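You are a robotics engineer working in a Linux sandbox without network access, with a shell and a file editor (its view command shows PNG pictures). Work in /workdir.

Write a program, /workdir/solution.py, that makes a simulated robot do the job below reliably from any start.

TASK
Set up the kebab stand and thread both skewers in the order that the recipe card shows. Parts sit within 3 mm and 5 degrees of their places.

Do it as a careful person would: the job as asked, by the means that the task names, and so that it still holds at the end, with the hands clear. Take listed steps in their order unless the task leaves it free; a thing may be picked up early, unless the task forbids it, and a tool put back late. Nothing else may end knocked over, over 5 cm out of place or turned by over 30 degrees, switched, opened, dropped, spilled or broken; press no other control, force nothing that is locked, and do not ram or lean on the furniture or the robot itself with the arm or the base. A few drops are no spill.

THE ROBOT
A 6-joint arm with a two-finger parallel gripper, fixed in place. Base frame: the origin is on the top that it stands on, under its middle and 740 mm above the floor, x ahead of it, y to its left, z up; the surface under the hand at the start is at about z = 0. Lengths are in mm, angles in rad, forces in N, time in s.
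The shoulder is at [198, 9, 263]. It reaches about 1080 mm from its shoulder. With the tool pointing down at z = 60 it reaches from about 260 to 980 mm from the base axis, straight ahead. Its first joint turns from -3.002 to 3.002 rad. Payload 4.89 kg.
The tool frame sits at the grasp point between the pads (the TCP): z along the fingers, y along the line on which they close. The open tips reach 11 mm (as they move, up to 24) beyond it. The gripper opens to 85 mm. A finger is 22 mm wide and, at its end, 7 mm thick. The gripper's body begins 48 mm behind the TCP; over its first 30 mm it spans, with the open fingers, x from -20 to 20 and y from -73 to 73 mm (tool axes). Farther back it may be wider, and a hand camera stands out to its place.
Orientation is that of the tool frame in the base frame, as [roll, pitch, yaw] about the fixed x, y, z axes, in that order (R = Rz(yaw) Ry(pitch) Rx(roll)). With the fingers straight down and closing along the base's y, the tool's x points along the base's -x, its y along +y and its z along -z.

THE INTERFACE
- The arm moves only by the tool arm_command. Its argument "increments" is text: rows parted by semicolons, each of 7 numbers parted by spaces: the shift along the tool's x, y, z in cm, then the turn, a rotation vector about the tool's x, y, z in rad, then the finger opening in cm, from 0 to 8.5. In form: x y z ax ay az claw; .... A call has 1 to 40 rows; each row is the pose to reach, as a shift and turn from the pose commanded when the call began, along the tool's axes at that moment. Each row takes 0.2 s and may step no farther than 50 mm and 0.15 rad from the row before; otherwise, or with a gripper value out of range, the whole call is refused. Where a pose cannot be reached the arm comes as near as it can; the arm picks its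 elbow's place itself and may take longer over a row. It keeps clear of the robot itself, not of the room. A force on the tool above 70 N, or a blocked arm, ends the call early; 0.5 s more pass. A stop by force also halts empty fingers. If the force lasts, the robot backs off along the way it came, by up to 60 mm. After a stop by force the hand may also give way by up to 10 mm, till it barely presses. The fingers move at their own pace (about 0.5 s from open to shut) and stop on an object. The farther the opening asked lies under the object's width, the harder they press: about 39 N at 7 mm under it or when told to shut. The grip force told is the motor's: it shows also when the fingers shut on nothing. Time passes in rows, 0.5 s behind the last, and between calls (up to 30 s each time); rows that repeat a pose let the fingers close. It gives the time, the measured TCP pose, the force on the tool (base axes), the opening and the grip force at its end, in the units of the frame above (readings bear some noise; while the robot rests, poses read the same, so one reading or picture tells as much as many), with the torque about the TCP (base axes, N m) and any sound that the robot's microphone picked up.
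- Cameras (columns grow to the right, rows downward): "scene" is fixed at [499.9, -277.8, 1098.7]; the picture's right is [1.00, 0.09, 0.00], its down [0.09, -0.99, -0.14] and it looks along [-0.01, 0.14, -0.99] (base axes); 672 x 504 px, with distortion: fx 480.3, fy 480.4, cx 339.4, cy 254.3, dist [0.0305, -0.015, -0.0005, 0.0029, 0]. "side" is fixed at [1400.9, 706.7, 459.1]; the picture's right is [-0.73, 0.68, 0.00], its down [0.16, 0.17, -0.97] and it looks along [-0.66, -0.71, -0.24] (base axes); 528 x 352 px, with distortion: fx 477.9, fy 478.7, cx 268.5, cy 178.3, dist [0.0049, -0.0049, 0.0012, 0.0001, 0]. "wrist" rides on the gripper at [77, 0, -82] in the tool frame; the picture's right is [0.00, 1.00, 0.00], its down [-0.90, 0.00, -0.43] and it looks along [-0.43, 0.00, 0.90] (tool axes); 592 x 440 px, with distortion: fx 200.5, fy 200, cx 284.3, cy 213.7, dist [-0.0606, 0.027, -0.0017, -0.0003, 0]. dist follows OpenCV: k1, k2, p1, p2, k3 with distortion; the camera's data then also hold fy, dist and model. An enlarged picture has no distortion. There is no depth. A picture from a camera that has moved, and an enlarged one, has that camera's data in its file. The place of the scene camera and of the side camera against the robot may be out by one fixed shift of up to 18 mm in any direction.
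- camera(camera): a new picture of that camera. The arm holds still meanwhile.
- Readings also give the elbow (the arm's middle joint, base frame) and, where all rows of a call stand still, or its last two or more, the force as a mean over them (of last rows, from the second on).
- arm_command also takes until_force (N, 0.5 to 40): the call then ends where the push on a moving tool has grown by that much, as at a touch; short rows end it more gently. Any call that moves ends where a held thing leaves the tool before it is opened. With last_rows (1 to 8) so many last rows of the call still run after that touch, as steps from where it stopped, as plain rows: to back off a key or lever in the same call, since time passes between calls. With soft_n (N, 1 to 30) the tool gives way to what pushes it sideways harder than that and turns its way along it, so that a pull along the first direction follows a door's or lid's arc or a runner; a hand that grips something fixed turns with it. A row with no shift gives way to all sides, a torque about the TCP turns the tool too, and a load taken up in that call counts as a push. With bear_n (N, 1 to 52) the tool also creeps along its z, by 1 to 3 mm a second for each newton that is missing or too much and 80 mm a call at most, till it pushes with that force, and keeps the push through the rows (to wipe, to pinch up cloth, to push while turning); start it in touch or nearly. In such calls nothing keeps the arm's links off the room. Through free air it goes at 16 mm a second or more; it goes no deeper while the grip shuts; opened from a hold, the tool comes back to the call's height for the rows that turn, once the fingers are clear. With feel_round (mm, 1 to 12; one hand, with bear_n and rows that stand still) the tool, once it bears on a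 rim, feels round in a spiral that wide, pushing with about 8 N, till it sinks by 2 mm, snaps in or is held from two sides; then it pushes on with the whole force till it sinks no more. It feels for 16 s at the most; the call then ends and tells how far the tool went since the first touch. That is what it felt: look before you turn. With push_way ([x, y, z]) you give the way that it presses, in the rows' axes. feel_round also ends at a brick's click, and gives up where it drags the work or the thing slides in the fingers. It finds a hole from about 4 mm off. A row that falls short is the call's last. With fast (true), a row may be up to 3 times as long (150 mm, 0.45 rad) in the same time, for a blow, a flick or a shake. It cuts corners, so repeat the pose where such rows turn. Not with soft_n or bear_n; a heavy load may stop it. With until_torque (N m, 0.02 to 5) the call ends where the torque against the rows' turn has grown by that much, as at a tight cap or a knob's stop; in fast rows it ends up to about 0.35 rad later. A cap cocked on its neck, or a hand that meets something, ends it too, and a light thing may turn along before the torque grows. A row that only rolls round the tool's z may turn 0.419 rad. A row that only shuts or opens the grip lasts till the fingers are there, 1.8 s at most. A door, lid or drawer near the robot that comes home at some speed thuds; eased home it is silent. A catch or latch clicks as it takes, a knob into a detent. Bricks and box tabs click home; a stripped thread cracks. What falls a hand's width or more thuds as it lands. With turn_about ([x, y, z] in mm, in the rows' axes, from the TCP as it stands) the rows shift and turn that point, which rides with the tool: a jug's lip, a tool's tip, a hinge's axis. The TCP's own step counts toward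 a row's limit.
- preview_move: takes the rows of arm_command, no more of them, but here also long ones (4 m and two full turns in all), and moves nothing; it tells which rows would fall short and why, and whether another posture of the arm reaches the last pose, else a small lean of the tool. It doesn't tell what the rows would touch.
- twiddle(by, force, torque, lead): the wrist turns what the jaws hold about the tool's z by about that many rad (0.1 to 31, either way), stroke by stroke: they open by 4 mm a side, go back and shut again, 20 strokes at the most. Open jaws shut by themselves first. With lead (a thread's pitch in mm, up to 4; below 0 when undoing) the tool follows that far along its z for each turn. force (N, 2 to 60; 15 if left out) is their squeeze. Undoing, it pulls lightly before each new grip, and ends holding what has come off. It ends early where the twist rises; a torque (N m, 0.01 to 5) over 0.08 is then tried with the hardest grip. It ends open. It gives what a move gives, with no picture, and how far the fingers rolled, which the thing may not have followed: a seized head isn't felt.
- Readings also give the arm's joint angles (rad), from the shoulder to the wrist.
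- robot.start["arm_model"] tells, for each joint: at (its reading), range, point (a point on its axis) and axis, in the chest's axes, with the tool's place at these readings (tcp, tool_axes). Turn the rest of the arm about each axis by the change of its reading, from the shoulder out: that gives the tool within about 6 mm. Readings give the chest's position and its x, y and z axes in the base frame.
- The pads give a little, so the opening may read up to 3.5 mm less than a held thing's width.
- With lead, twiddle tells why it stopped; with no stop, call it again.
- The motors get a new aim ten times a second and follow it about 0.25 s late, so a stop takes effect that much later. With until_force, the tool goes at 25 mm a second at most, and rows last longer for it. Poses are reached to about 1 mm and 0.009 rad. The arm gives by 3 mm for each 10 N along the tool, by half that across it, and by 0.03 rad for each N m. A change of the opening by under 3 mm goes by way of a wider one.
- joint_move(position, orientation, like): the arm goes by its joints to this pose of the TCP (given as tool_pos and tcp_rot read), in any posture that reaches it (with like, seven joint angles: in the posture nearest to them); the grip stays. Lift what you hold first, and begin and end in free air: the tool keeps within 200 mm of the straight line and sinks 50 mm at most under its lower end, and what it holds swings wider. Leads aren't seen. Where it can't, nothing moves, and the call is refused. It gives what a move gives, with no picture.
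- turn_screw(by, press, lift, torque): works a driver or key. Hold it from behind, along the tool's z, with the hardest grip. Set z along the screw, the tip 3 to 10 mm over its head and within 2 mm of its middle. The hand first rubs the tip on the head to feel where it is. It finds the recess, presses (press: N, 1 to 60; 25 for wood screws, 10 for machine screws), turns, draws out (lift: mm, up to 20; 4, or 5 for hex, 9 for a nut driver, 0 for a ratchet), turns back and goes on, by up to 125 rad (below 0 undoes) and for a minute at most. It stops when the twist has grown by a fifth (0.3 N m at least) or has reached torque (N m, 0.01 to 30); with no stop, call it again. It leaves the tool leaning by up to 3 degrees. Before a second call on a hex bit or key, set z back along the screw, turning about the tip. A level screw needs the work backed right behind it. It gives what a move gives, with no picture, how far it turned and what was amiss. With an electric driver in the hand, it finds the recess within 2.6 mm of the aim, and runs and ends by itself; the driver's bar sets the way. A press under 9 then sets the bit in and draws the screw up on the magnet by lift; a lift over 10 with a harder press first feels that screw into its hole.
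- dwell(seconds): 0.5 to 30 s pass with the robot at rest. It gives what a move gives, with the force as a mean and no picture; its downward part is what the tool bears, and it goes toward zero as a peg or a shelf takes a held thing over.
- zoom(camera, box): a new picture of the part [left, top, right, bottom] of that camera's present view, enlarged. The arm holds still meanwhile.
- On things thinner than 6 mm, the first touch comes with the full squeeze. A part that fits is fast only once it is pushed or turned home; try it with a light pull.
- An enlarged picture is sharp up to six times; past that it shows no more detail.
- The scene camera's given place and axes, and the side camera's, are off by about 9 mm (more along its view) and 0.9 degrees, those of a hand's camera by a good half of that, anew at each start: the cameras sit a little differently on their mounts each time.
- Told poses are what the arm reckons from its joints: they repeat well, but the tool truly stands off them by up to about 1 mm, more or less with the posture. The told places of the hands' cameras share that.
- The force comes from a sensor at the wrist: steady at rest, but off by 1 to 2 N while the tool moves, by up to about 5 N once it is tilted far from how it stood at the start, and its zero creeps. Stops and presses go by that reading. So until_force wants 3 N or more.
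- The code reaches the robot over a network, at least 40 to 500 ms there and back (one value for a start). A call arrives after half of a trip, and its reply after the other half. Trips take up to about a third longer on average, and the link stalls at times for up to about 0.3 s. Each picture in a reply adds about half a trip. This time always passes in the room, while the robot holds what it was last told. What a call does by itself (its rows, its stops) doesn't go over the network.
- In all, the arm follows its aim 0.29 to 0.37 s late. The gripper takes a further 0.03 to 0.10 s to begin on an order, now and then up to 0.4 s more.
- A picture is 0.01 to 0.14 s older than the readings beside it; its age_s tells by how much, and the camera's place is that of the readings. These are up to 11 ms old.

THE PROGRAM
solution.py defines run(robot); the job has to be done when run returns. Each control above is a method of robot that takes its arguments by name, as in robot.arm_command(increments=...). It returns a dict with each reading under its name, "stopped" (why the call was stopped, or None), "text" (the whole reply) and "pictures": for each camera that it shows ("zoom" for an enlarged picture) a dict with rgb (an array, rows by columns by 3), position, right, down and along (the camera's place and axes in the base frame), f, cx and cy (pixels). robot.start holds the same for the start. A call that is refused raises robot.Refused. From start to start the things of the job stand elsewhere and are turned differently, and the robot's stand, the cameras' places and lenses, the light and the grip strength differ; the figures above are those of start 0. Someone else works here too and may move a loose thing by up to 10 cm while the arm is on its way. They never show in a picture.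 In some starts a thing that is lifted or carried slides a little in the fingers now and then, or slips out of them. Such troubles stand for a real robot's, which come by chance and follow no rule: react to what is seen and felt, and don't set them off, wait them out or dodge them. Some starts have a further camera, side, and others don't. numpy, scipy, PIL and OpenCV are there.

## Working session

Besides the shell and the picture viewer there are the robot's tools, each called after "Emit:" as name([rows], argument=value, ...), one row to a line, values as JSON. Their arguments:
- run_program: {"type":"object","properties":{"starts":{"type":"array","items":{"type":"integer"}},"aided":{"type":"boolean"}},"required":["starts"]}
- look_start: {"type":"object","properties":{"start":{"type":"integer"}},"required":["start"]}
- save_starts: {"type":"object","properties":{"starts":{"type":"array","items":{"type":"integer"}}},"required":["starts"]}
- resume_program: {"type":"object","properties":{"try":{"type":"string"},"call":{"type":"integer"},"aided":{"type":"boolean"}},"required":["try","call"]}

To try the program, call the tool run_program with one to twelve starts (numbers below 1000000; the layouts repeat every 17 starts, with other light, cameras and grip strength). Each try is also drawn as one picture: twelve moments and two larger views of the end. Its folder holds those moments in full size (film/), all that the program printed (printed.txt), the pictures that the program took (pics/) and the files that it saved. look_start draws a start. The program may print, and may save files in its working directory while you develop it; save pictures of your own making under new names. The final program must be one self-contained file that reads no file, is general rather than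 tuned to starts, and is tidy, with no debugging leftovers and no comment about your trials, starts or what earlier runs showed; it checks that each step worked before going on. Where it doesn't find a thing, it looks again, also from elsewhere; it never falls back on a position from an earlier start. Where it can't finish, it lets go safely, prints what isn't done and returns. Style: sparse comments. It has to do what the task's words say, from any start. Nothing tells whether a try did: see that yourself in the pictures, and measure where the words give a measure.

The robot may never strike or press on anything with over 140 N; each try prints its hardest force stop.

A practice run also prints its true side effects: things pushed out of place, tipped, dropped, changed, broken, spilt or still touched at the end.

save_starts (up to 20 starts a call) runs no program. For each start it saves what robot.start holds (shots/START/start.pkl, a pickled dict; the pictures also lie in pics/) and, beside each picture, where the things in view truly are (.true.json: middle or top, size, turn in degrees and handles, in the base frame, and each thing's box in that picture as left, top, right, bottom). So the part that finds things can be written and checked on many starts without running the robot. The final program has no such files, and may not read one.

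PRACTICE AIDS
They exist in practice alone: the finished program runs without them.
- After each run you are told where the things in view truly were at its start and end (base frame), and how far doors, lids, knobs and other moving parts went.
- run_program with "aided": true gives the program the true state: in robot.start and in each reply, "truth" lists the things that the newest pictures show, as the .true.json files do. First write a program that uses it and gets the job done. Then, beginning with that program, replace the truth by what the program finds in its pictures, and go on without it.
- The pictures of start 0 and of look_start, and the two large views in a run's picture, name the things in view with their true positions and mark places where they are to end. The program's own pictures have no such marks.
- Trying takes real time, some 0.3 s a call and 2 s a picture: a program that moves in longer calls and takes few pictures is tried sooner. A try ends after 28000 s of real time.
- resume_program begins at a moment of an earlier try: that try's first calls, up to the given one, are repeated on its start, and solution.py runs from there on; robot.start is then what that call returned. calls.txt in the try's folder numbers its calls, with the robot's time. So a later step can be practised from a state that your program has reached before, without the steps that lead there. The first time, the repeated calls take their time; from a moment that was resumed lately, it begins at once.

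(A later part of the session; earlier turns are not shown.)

```bash
cd /workdir; cat tools.py lib0.py mont.py chkself.py; cat shots/0/pics/*scene*.true.json 2>/dev/null | head -100; ls shots/0 shots/0/pics
```

```text
import json,pickle,glob,numpy as np,cv2
def truth(i):
    seen={}
    for f in glob.glob(f'/workdir/shots/{i}/pics/*.true.json'):
        for t in json.load(open(f))['things']: seen[(t['name'],tuple(t['centre']))]=t
    return list(seen.values())
def start(i): return pickle.load(open(f'/workdir/shots/{i}/start.pkl','rb'))
def loadpic(f):
    p=json.load(open(f[:-4]+'.json'))
    for k in ('position','right','down','along','dist'):
        if k in p: p[k]=np.array(p[k])
    p['rgb']=cv2.imread(f)[...,::-1].copy(); return p
def project(p,P):
    d=np.asarray(P,float)-p['position']; z=d@p['along']; x=d@p['right']/z; y=d@p['down']/z
    if 'dist' in p:
        k1,k2,p1,p2,k3=p['dist']; r=x*x+y*y; g=1+r*(k1+r*(k2+r*k3))
        x,y=x*g+2*p1*x*y+p2*(r+2*x*x),y*g+p1*(r+2*y*y)+2*p2*x*y
    return np.stack([p['cx']+p['f']*x,p['cy']+p.get('fy',p['f'])*y],-1)
def ortho(p,x0,x1,y0,y1,z,mm):
    X,Y=np.meshgrid(np.arange(x0,x1,mm),np.arange(y1,y0,-mm))
    uv=project(p,np.stack([X,Y,X*0+z],-1)).astype(np.float32)
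    return cv2.remap(p['rgb'],uv[...,0],uv[...,1],cv2.INTER_LINEAR)
import numpy as np, cv2, time, pickle
from scipy.spatial.transform import Rotation as Rot
def pose(r):
    return np.array(r['tool_pos'],float), Rot.from_euler('xyz', r['tcp_rot']).as_matrix()
def down(yaw, tilt=0):
    # yaw: heading of tool x (camera side)
    R = np.array([[np.cos(yaw), np.sin(yaw),0],[np.sin(yaw),-np.cos(yaw),0],[0,0,-1.]])
    return R @ Rot.from_rotvec([0,tilt,0]).as_matrix()
class Arm:
    def __init__(s, robot):
        s.robot=robot; s.r=robot.start; s.p,s.R=pose(s.r); s.w=s.r['gripper_width']
    def go(s,p=None,R=None,w=None,step=30,hold=0,verbose=True,**kw):
        p=s.p if p is None else np.array(p,float); R=s.R if R is None else R
        if w is not None: s.w=w
        d=s.R.T@(p-s.p); rv=Rot.from_matrix(s.R.T@R).as_rotvec()
        n=int(max(1,np.ceil(np.linalg.norm(d)/step),np.ceil(np.linalg.norm(rv)/0.12)))
        n=min(n,40-hold)
        rows=[[*(d*k/n/10),*(rv*k/n),min(s.w,85)/10] for k in list(range(1,n+1))+[n]*hold]
        t=time.time()
        s.r=s.robot.arm_command(increments='; '.join(' '.join('%.4f'%v for v in r) for r in rows),**kw)
        if s.r['stopped'] or np.linalg.norm(pose(s.r)[0]-p)>3: s.p,s.R=pose(s.r)
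        else: s.p,s.R=p,R
        if verbose: print('go',np.round(p,1),'->',s.r['tool_pos'],s.r['tcp_rot'],'F',s.r['contact_force'],'w',s.r['gripper_width'],s.r['grip_force'],'stop',s.r['stopped'],'t',s.r['clock'],list(s.r.get('pictures',{})),'%.1fs'%(time.time()-t))
        return s.r
    def jm(s,p,R):
        t=time.time()
        s.r=s.robot.joint_move(position=[float(v) for v in p],orientation=[float(v) for v in Rot.from_matrix(R).as_euler('xyz')],like=s.r['joint angles'])
        s.p,s.R=np.array(p,float),R
        print('jm',np.round(p,1),'->',s.r['tool_pos'],s.r['tcp_rot'],s.r['joint angles'],s.r['stopped'],s.r['clock'],'%.1fs'%(time.time()-t))
def things(r,name):
    return [t for t in r['truth'] if name in t['name']]
def proj(pic,P):
    d=np.asarray(P,float)-pic['position']
    z=d@pic['along']
    return np.array([pic['cx']+pic['f']*(d@pic['right'])/z, pic['cy']+pic['f']*(d@pic['down'])/z])
def zoomat(robot,cam,P,half):
    pic=robot.start['pictures'][cam]
    u=proj(pic,P); h=half*pic['f']/((np.array(P)-pic['position'])@pic['along'])
    H,W=pic['rgb'].shape[:2]
    return robot.zoom(camera=cam,box=[int(max(0,u[0]-h*W/H)),int(max(0,u[1]-h)),int(min(W,u[0]+h*W/H)),int(min(H,u[1]+h))])
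def near(yaw,ref,per=np.pi):
    return ref+(yaw-ref+per/2)%per-per/2
import sys, cv2, numpy as np
def mont(fs, cols, out, scale=1.0, gain=1.0):
    ims=[cv2.imread(f) if isinstance(f,str) else f for f in fs]
    h=max(i.shape[0] for i in ims); w=max(i.shape[1] for i in ims)
    ims=[cv2.copyMakeBorder(i,0,h-i.shape[0],0,w-i.shape[1],cv2.BORDER_CONSTANT) for i in ims]
    while len(ims)%cols: ims.append(ims[0]*0)
    m=np.vstack([np.hstack(ims[k:k+cols]) for k in range(0,len(ims),cols)])
    if gain!=1: m=np.clip(m*gain,0,255).astype(np.uint8)
    if scale!=1: m=cv2.resize(m,None,fx=scale,fy=scale,interpolation=cv2.INTER_AREA)
    cv2.imwrite(out,m)
if __name__=='__main__':
    mont(sys.argv[4:],int(sys.argv[1]),'tmp/a.png',float(sys.argv[2]),float(sys.argv[3]))
import pickle,re,numpy as np,collections,glob,sys
exec(open('src/a_geom.py').read())
from tools import start
k=Kinematics(start(10)); hb=hand_balls(85)
def gap(q):
    P,c,r=k.arm_balls(q); return k.self_gap(q,(c,r),(apply(P,hb[:,:3]),hb[:,3]))
free=[];bnd=[];why=collections.Counter()
for f in ('runs/007_start1/prev.pkl','runs/009_start10/prev.pkl'):
  for qs,t in pickle.load(open(f,'rb')):
    m=re.search(r'\(row (\d+): ([^;]*);',t)
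    if not m: free+=list(qs); continue
    n=int(m.group(1))-1; why[m.group(2)]+=1
    free+=list(qs[:n])
    if 'meet' in m.group(2) and n>0: bnd.append((qs[n-1],qs[n]))
print(why)
gf=gap(np.array(free)); gf=gf[gf>-100]
print('free',len(gf),[(t,int((gf<t).sum())) for t in (-40,-30,-20,-10,0,10)])
res=[]
for a,b in bnd:
    g=gap(a+(b-a)*np.linspace(0,1,6)[:,None]).min(); res.append(g)
res=np.array(res); print('blocked',len(res),[(t,int((res>t).sum())) for t in (-20,-10,0,10,20,40)])
for (a,b),g in zip(bnd,res):
    if g>0:
        P,c,r=k.arm_balls(b[None]); C=np.vstack([c[0],apply(P,hb[:,:3])[0]]); R=np.r_[r,hb[:,3]]
        d=np.hypot(C[:,0]+89,C[:,1]+171)-R; d[C[:,2]-R>1050]=999; i=d.argmin()
        print(b.round(2),round(g),'nearest to mast axis: ball',i,C[i].round(),R[i],round(d[i]))
{"time_s": 0.0, "things": [{"name": "iron kebab stand", "centre": [378.0, -369.0, 18.0], "size": [200.0, 100.0, 36.0], "yaw": -180.0, "tilt": 0, "foot_top_z": [0.0, 36.0], "box": [235, 330, 330, 383]}, {"name": "drip trough", "centre": [419.0, -119.0, 9.0], "size": [180.0, 58.0, 17.0], "yaw": 148.0, "tilt": 0, "foot_top_z": [0.0, 17.0], "box": [271, 213, 351, 280]}, {"name": "steel skewer", "centre": [211.0, -201.0, 77.0], "size": [26.0, 26.0, 143.0], "yaw": 162.0, "tilt": 0, "foot_top_z": [5.0, 148.0], "box": [197, 267, 220, 279]}, {"name": "baby potato", "centre": [491.0, -268.0, 14.0], "size": [39.0, 39.0, 28.0], "yaw": -2.0, "tilt": 0, "foot_top_z": [0.0, 28.0], "box": [328, 306, 346, 324]}, {"name": "shallot chunk", "centre": [829.0, -252.0, 12.0], "size": [35.0, 35.0, 24.0], "yaw": 125.0, "tilt": 0, "foot_top_z": [0.0, 24.0], "box": [483, 312, 499, 328]}, {"name": "zucchini round", "centre": [772.0, -512.0, 10.0], "size": [40.0, 40.0, 20.0], "yaw": 134.0, "tilt": 0, "foot_top_z":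 [0.0, 20.0], "box": [449, 430, 470, 452]}, {"name": "cherry tomato", "centre": [549.0, -146.0, 14.0], "size": [32.0, 32.0, 27.0], "yaw": -85.0, "tilt": 0, "foot_top_z": [0.0, 27.0], "box": [360, 255, 374, 270]}, {"name": "steel skewer", "centre": [186.0, -277.0, 77.0], "size": [26.0, 26.0, 143.0], "yaw": 162.0, "tilt": 0, "foot_top_z": [5.0, 148.0], "box": [180, 301, 205, 313]}, {"name": "baby potato", "centre": [713.0, -134.0, 17.0], "size": [39.0, 39.0, 28.0], "yaw": -60.0, "tilt": 18, "foot_top_z": [-5.0, 38.0], "box": [432, 254, 450, 271]}, {"name": "shallot chunk", "centre": [573.0, -32.0, 12.0], "size": [35.0, 35.0, 24.0], "yaw": -95.0, "tilt": 0, "foot_top_z": [0.0, 24.0], "box": [374, 206, 390, 222]}, {"name": "zucchini round", "centre": [556.0, -292.0, 10.0], "size": [40.0, 40.0, 20.0], "yaw": 19.0, "tilt": 0, "foot_top_z": [0.0, 20.0], "box": [356, 319, 375, 337]}, {"name": "cherry tomato", "centre": [831.0, -178.0, 14.0], "size": [32.0, 32.0, 27.0], "yaw": -179.0, "tilt": 0, "foot_top_z": [0.0, 27.0], "box": [486, 279, 501, 294]}, {"name": "skewer holder", "centre": [199.0, -239.0, 13.0], "size": [50.0, 150.0, 26.0], "yaw": 162.0, "tilt": 0, "foot_top_z": [0.0, 26.0], "box": [183, 256, 233, 326]}, {"name": "kebab recipe card", "centre": [500.0, -552.0, 133.0], "size": [420.0, 193.0, 265.0], "yaw": -179.0, "tilt": 0, "foot_top_z": [0.0, 265.0], "box": [193, 395, 450, 512]}]}shots/0:
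pics
start.pkl

shots/0/pics:
000_scene.json
000_scene.png
000_scene.true.json
000_side.json
000_side.png
000_side.true.json
000_wrist.json
000_wrist.png
000_wrist.true.json
```

```bash
cd /workdir; python3 mont.py 3 0.9 1 $(for i in 0 1 2 3 4 5 6 7 8; do echo shots/$i/pics/000_scene.png; done); cp tmp/a.png tmp/s1.png; python3 mont.py 3 0.9 1 $(for i in 9 10 11 12 13 14 15 16; do echo shots/$i/pics/000_scene.png; done); cp tmp/a.png tmp/s2.png; ls runs/005_start1/pics | head -120 | tr '\n' ' '; ls runs/006_start1/pics | tr '\n' ' '; ls runs/004_start3/pics | tr '\n' ' '
```

```text
000_scene.json 000_scene.png 000_side.json 000_side.png 000_wrist.json 000_wrist.png 002_side.json 002_side.png 007_wrist.json 007_wrist.png 010_wrist.json 010_wrist.png 012_zoom.json 012_zoom.png 015_wrist.json 015_wrist.png 018_wrist.json 018_wrist.png 021_zoom.json 021_zoom.png 027_wrist.json 027_wrist.png 031_wrist.json 031_wrist.png 033_zoom.json 033_zoom.png 034_wrist.json 034_wrist.png 035_zoom.json 035_zoom.png 041_zoom.json 041_zoom.png 042_zoom.json 042_zoom.png 044_zoom.json 044_zoom.png 051_wrist.json 051_wrist.png 054_wrist.json 054_wrist.png 057_zoom.json 057_zoom.png 058_wrist.json 058_wrist.png 059_zoom.json 059_zoom.png 064_zoom.json 064_zoom.png 065_zoom.json 065_zoom.png 068_zoom.json 068_zoom.png 071_side.json 071_side.png 075_zoom.json 075_zoom.png 080_zoom.json 080_zoom.png 086_zoom.json 086_zoom.png 092_zoom.json 092_zoom.png 097_zoom.json 097_zoom.png 102_zoom.json 102_zoom.png 108_zoom.json 108_zoom.png 113_zoom.json 113_zoom.png 118_zoom.json 118_zoom.png 124_zoom.json 124_zoom.png 128_zoom.json 128_zoom.png 133_zoom.json 133_zoom.png 139_zoom.json 139_zoom.png 144_zoom.json 144_zoom.png 148_zoom.json 148_zoom.png 154_zoom.json 154_zoom.png 159_zoom.json 159_zoom.png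 163_zoom.json 163_zoom.png 169_zoom.json 169_zoom.png 173_zoom.json 173_zoom.png 178_zoom.json 178_zoom.png 184_zoom.json 184_zoom.png 188_zoom.json 188_zoom.png 193_zoom.json 193_zoom.png 196_zoom.json 196_zoom.png 197_side.json 197_side.png 000_scene.json 000_scene.png 000_side.json 000_side.png 000_wrist.json 000_wrist.png 012_zoom.json 012_zoom.png 015_zoom.json 015_zoom.png 017_zoom.json 017_zoom.png 018_zoom.json 018_zoom.png 019_zoom.json 019_zoom.png 020_zoom.json 020_zoom.png 000_scene.json 000_scene.png 000_side.json 000_side.png 000_wrist.json 000_wrist.png 001_scene.json 001_scene.png 006_wrist.json 006_wrist.png 008_wrist.json 008_wrist.png 010_zoom.json 010_zoom.png 013_wrist.json 013_wrist.png 017_wrist.json 017_wrist.png 019_zoom.json 019_zoom.png 025_wrist.json 025_wrist.png 029_wrist.json 029_wrist.png 031_zoom.json 031_zoom.png 032_wrist.json 032_wrist.png 034_zoom.json 034_zoom.png 039_zoom.json 039_zoom.png 040_zoom.json 040_zoom.png 043_zoom.json 043_zoom.png 049_wrist.json 049_wrist.png 052_wrist.json 052_wrist.png 055_zoom.json 055_zoom.png 056_wrist.json 056_wrist.png 057_zoom.json 057_zoom.png 062_zoom.json 062_zoom.png 063_zoom.json 063_zoom.png 066_zoom.json 066_zoom.png 069_scene.json 069_scene.png 072_zoom.json 072_zoom.png 077_zoom.json 077_zoom.png 083_zoom.json 083_zoom.png 089_zoom.json 089_zoom.png 094_zoom.json 094_zoom.png 099_zoom.json 099_zoom.png 105_zoom.json 105_zoom.png 110_zoom.json 110_zoom.png 115_zoom.json 115_zoom.png 121_zoom.json 121_zoom.png 126_zoom.json 126_zoom.png 130_zoom.json 130_zoom.png 137_zoom.json 137_zoom.png 141_zoom.json 141_zoom.png 146_zoom.json 146_zoom.png 152_zoom.json 152_zoom.png 156_zoom.json 156_zoom.png 161_zoom.json 161_zoom.png 167_zoom.json 167_zoom.png 171_zoom.json 171_zoom.png 176_zoom.json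 176_zoom.png 182_zoom.json 182_zoom.png 186_zoom.json 186_zoom.png 191_zoom.json 191_zoom.png 194_zoom.json 194_zoom.png 195_scene.json 195_scene.png 
```

View /workdir/tmp/s1.png

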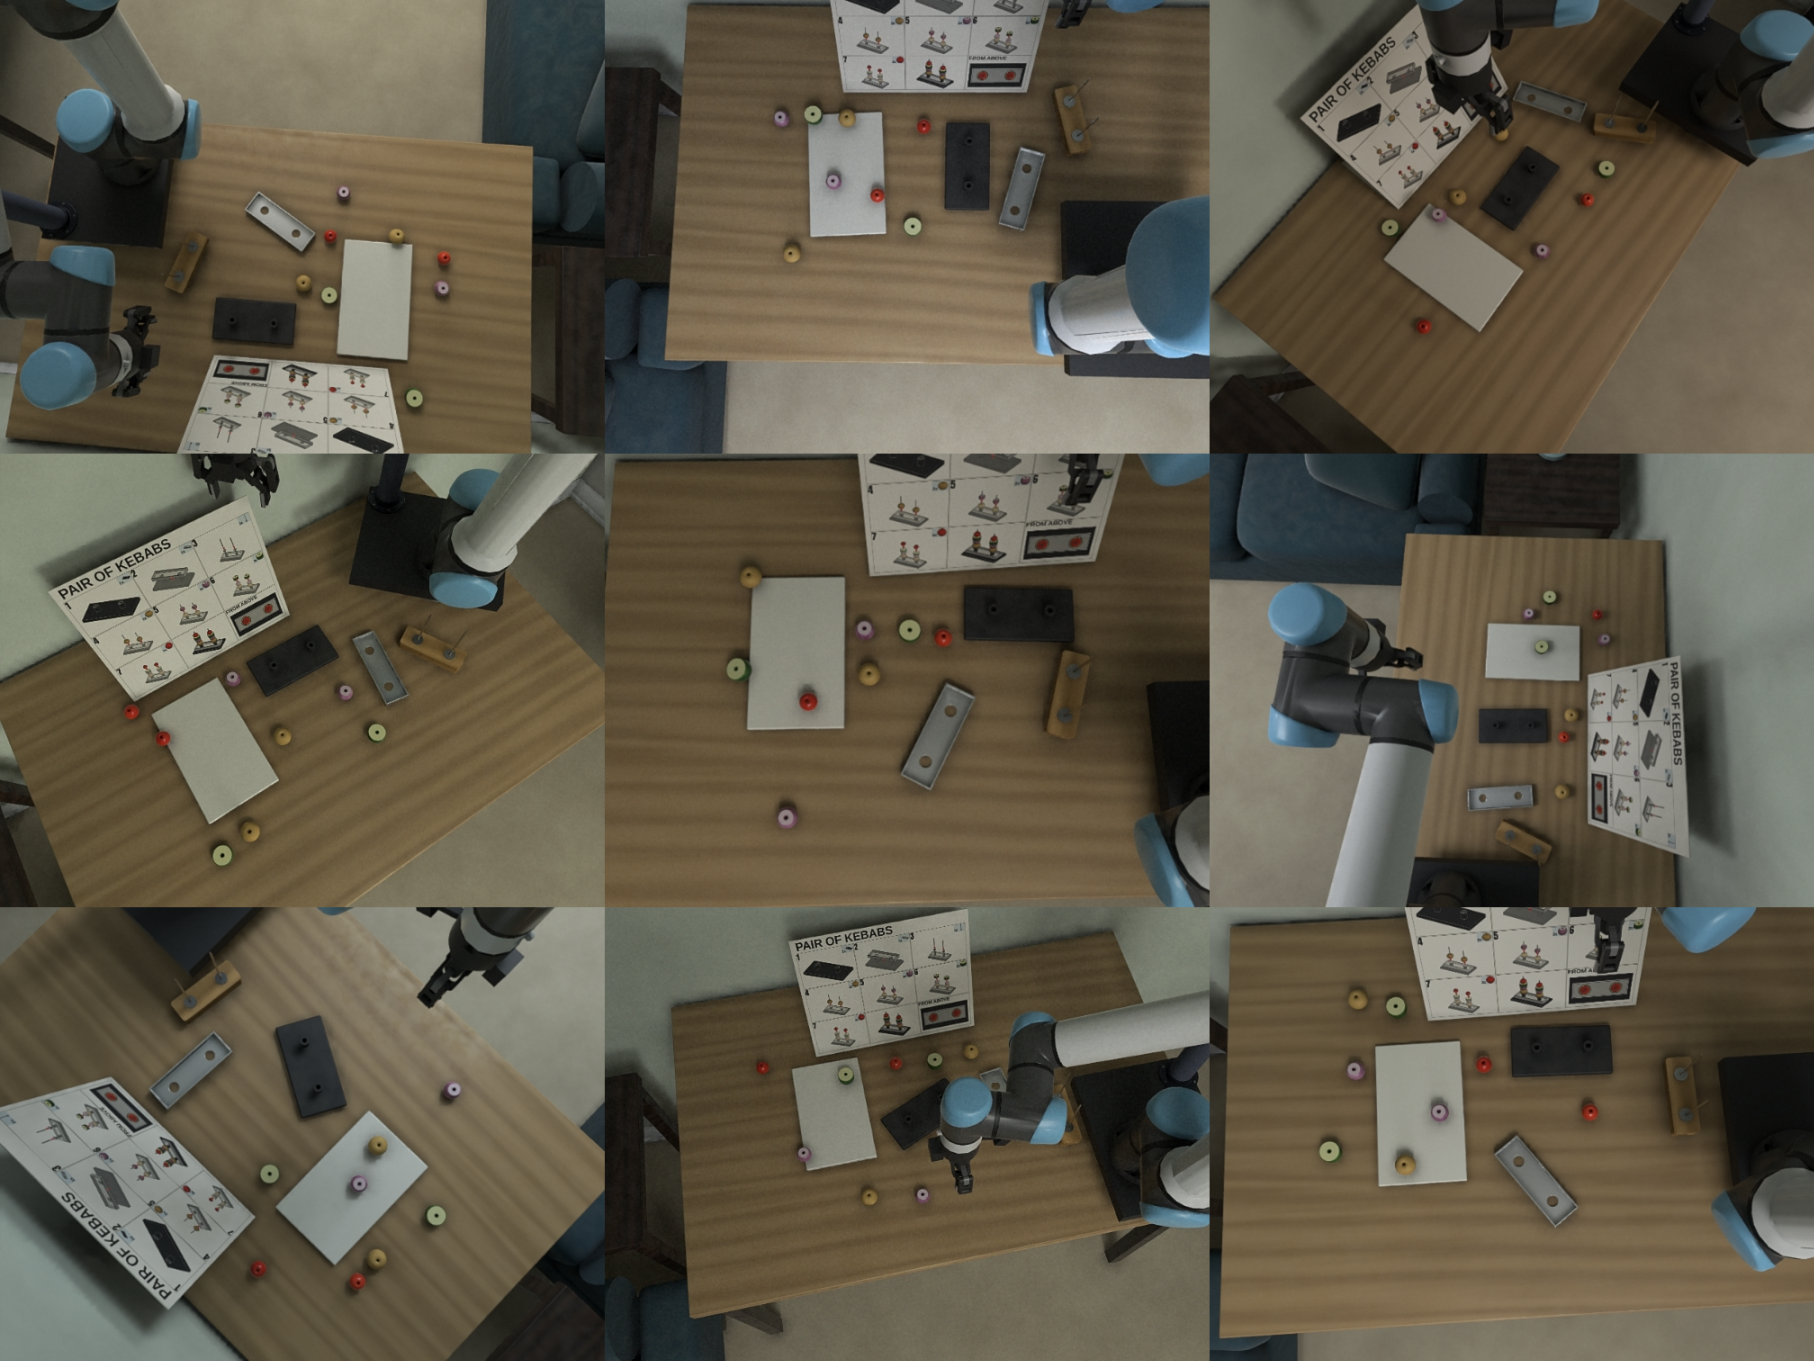

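View /workdir/tmp/s2.png

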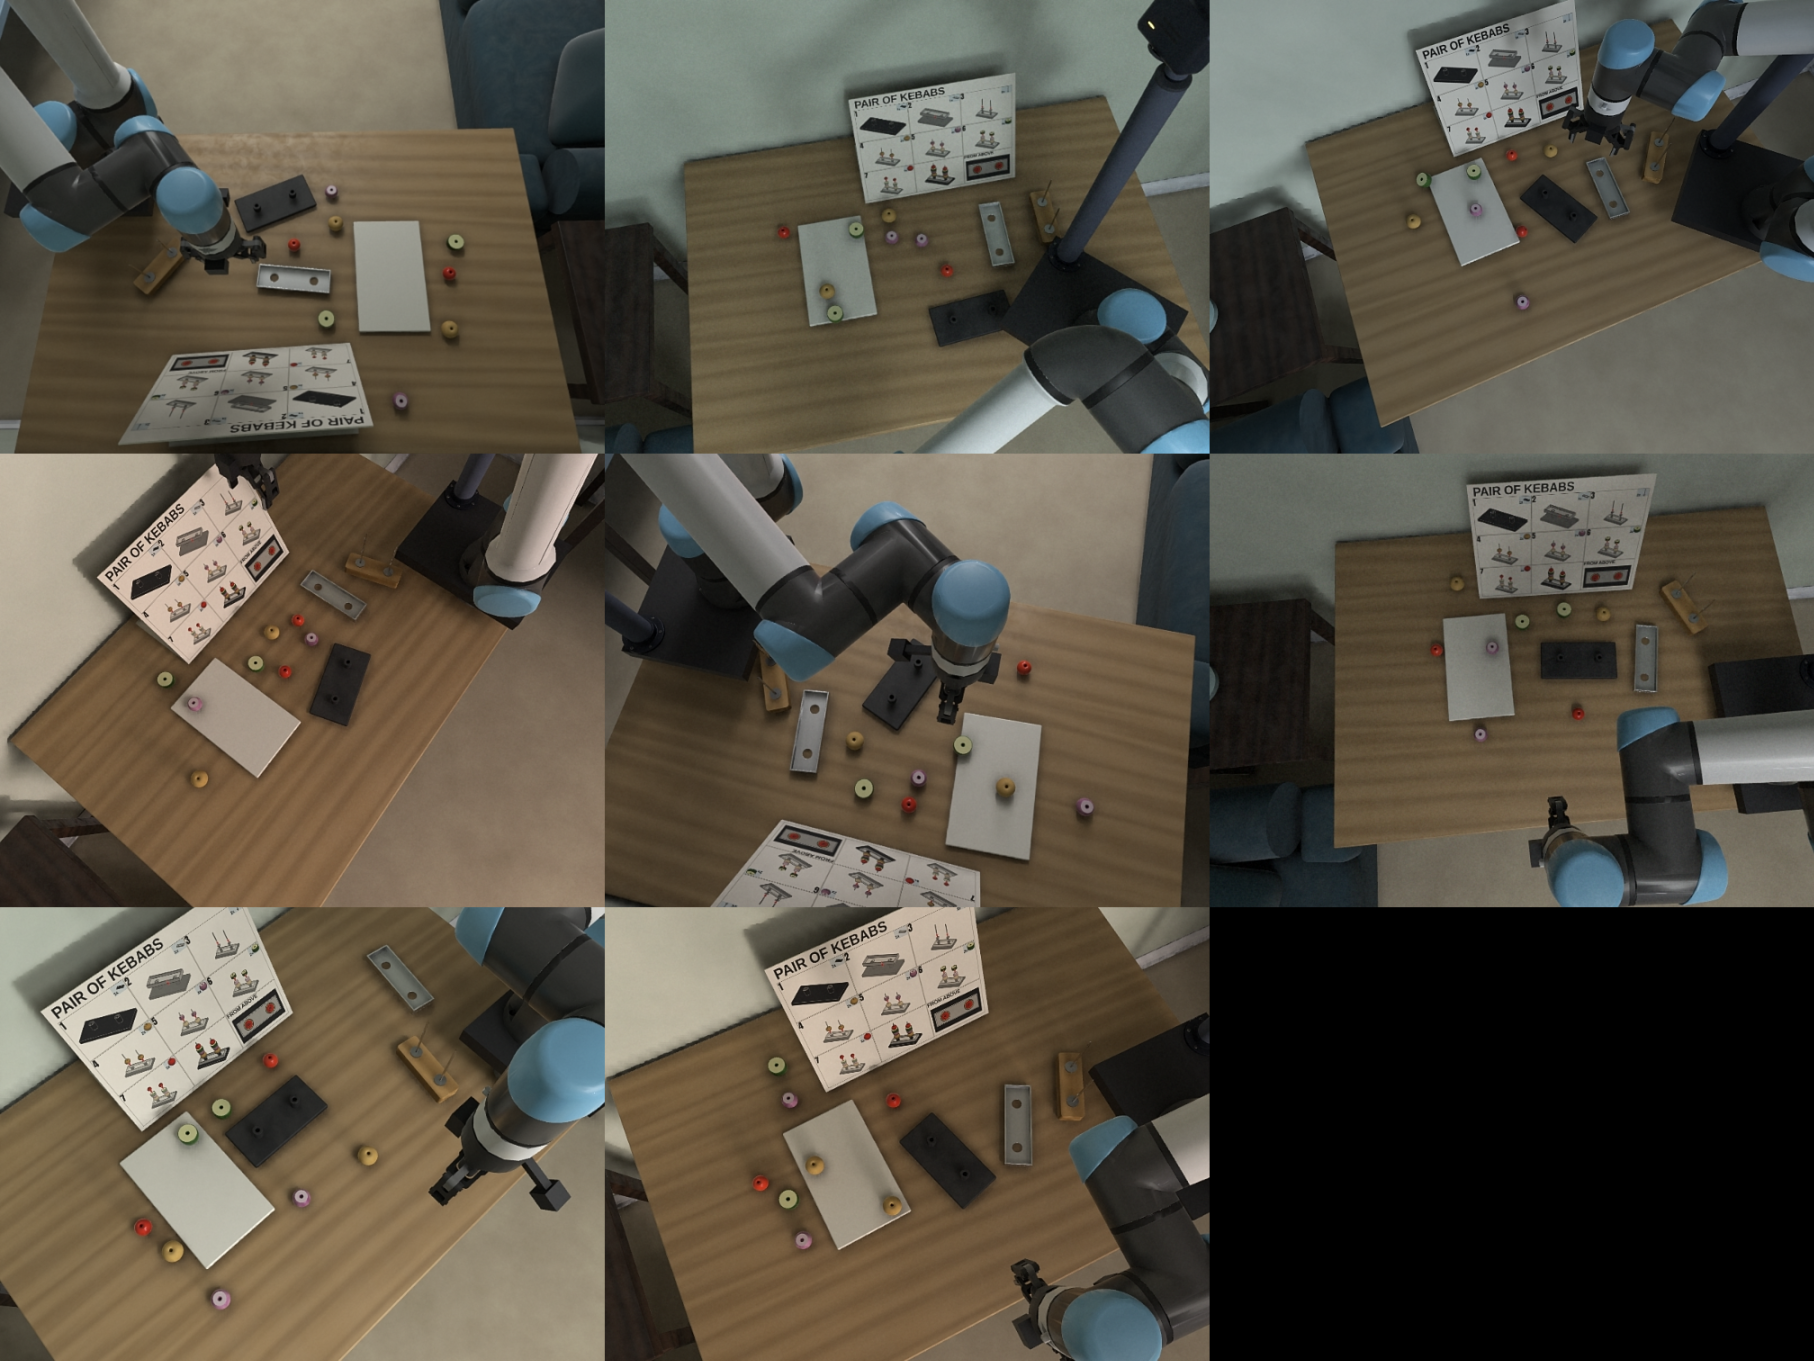

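```bash
cd /workdir; R=runs/005_start1/pics; python3 mont.py 3 1 1.3 $R/007_wrist.png $R/010_wrist.png $R/012_zoom.png $R/015_wrist.png $R/018_wrist.png $R/021_zoom.png $R/027_wrist.png $R/031_wrist.png $R/033_zoom.png $R/034_wrist.png $R/035_zoom.png $R/051_wrist.png; cp tmp/a.png tmp/s1.png;  python3 mont.py 3 1 1.3 $R/054_wrist.png $R/057_zoom.png $R/058_wrist.png $R/059_zoom.png $R/064_zoom.png $R/075_zoom.png $R/080_zoom.png $R/092_zoom.png $R/097_zoom.png $R/118_zoom.png $R/188_zoom.png $R/196_zoom.png; cp tmp/a.png tmp/s2.png
```

```text
(no output)
```

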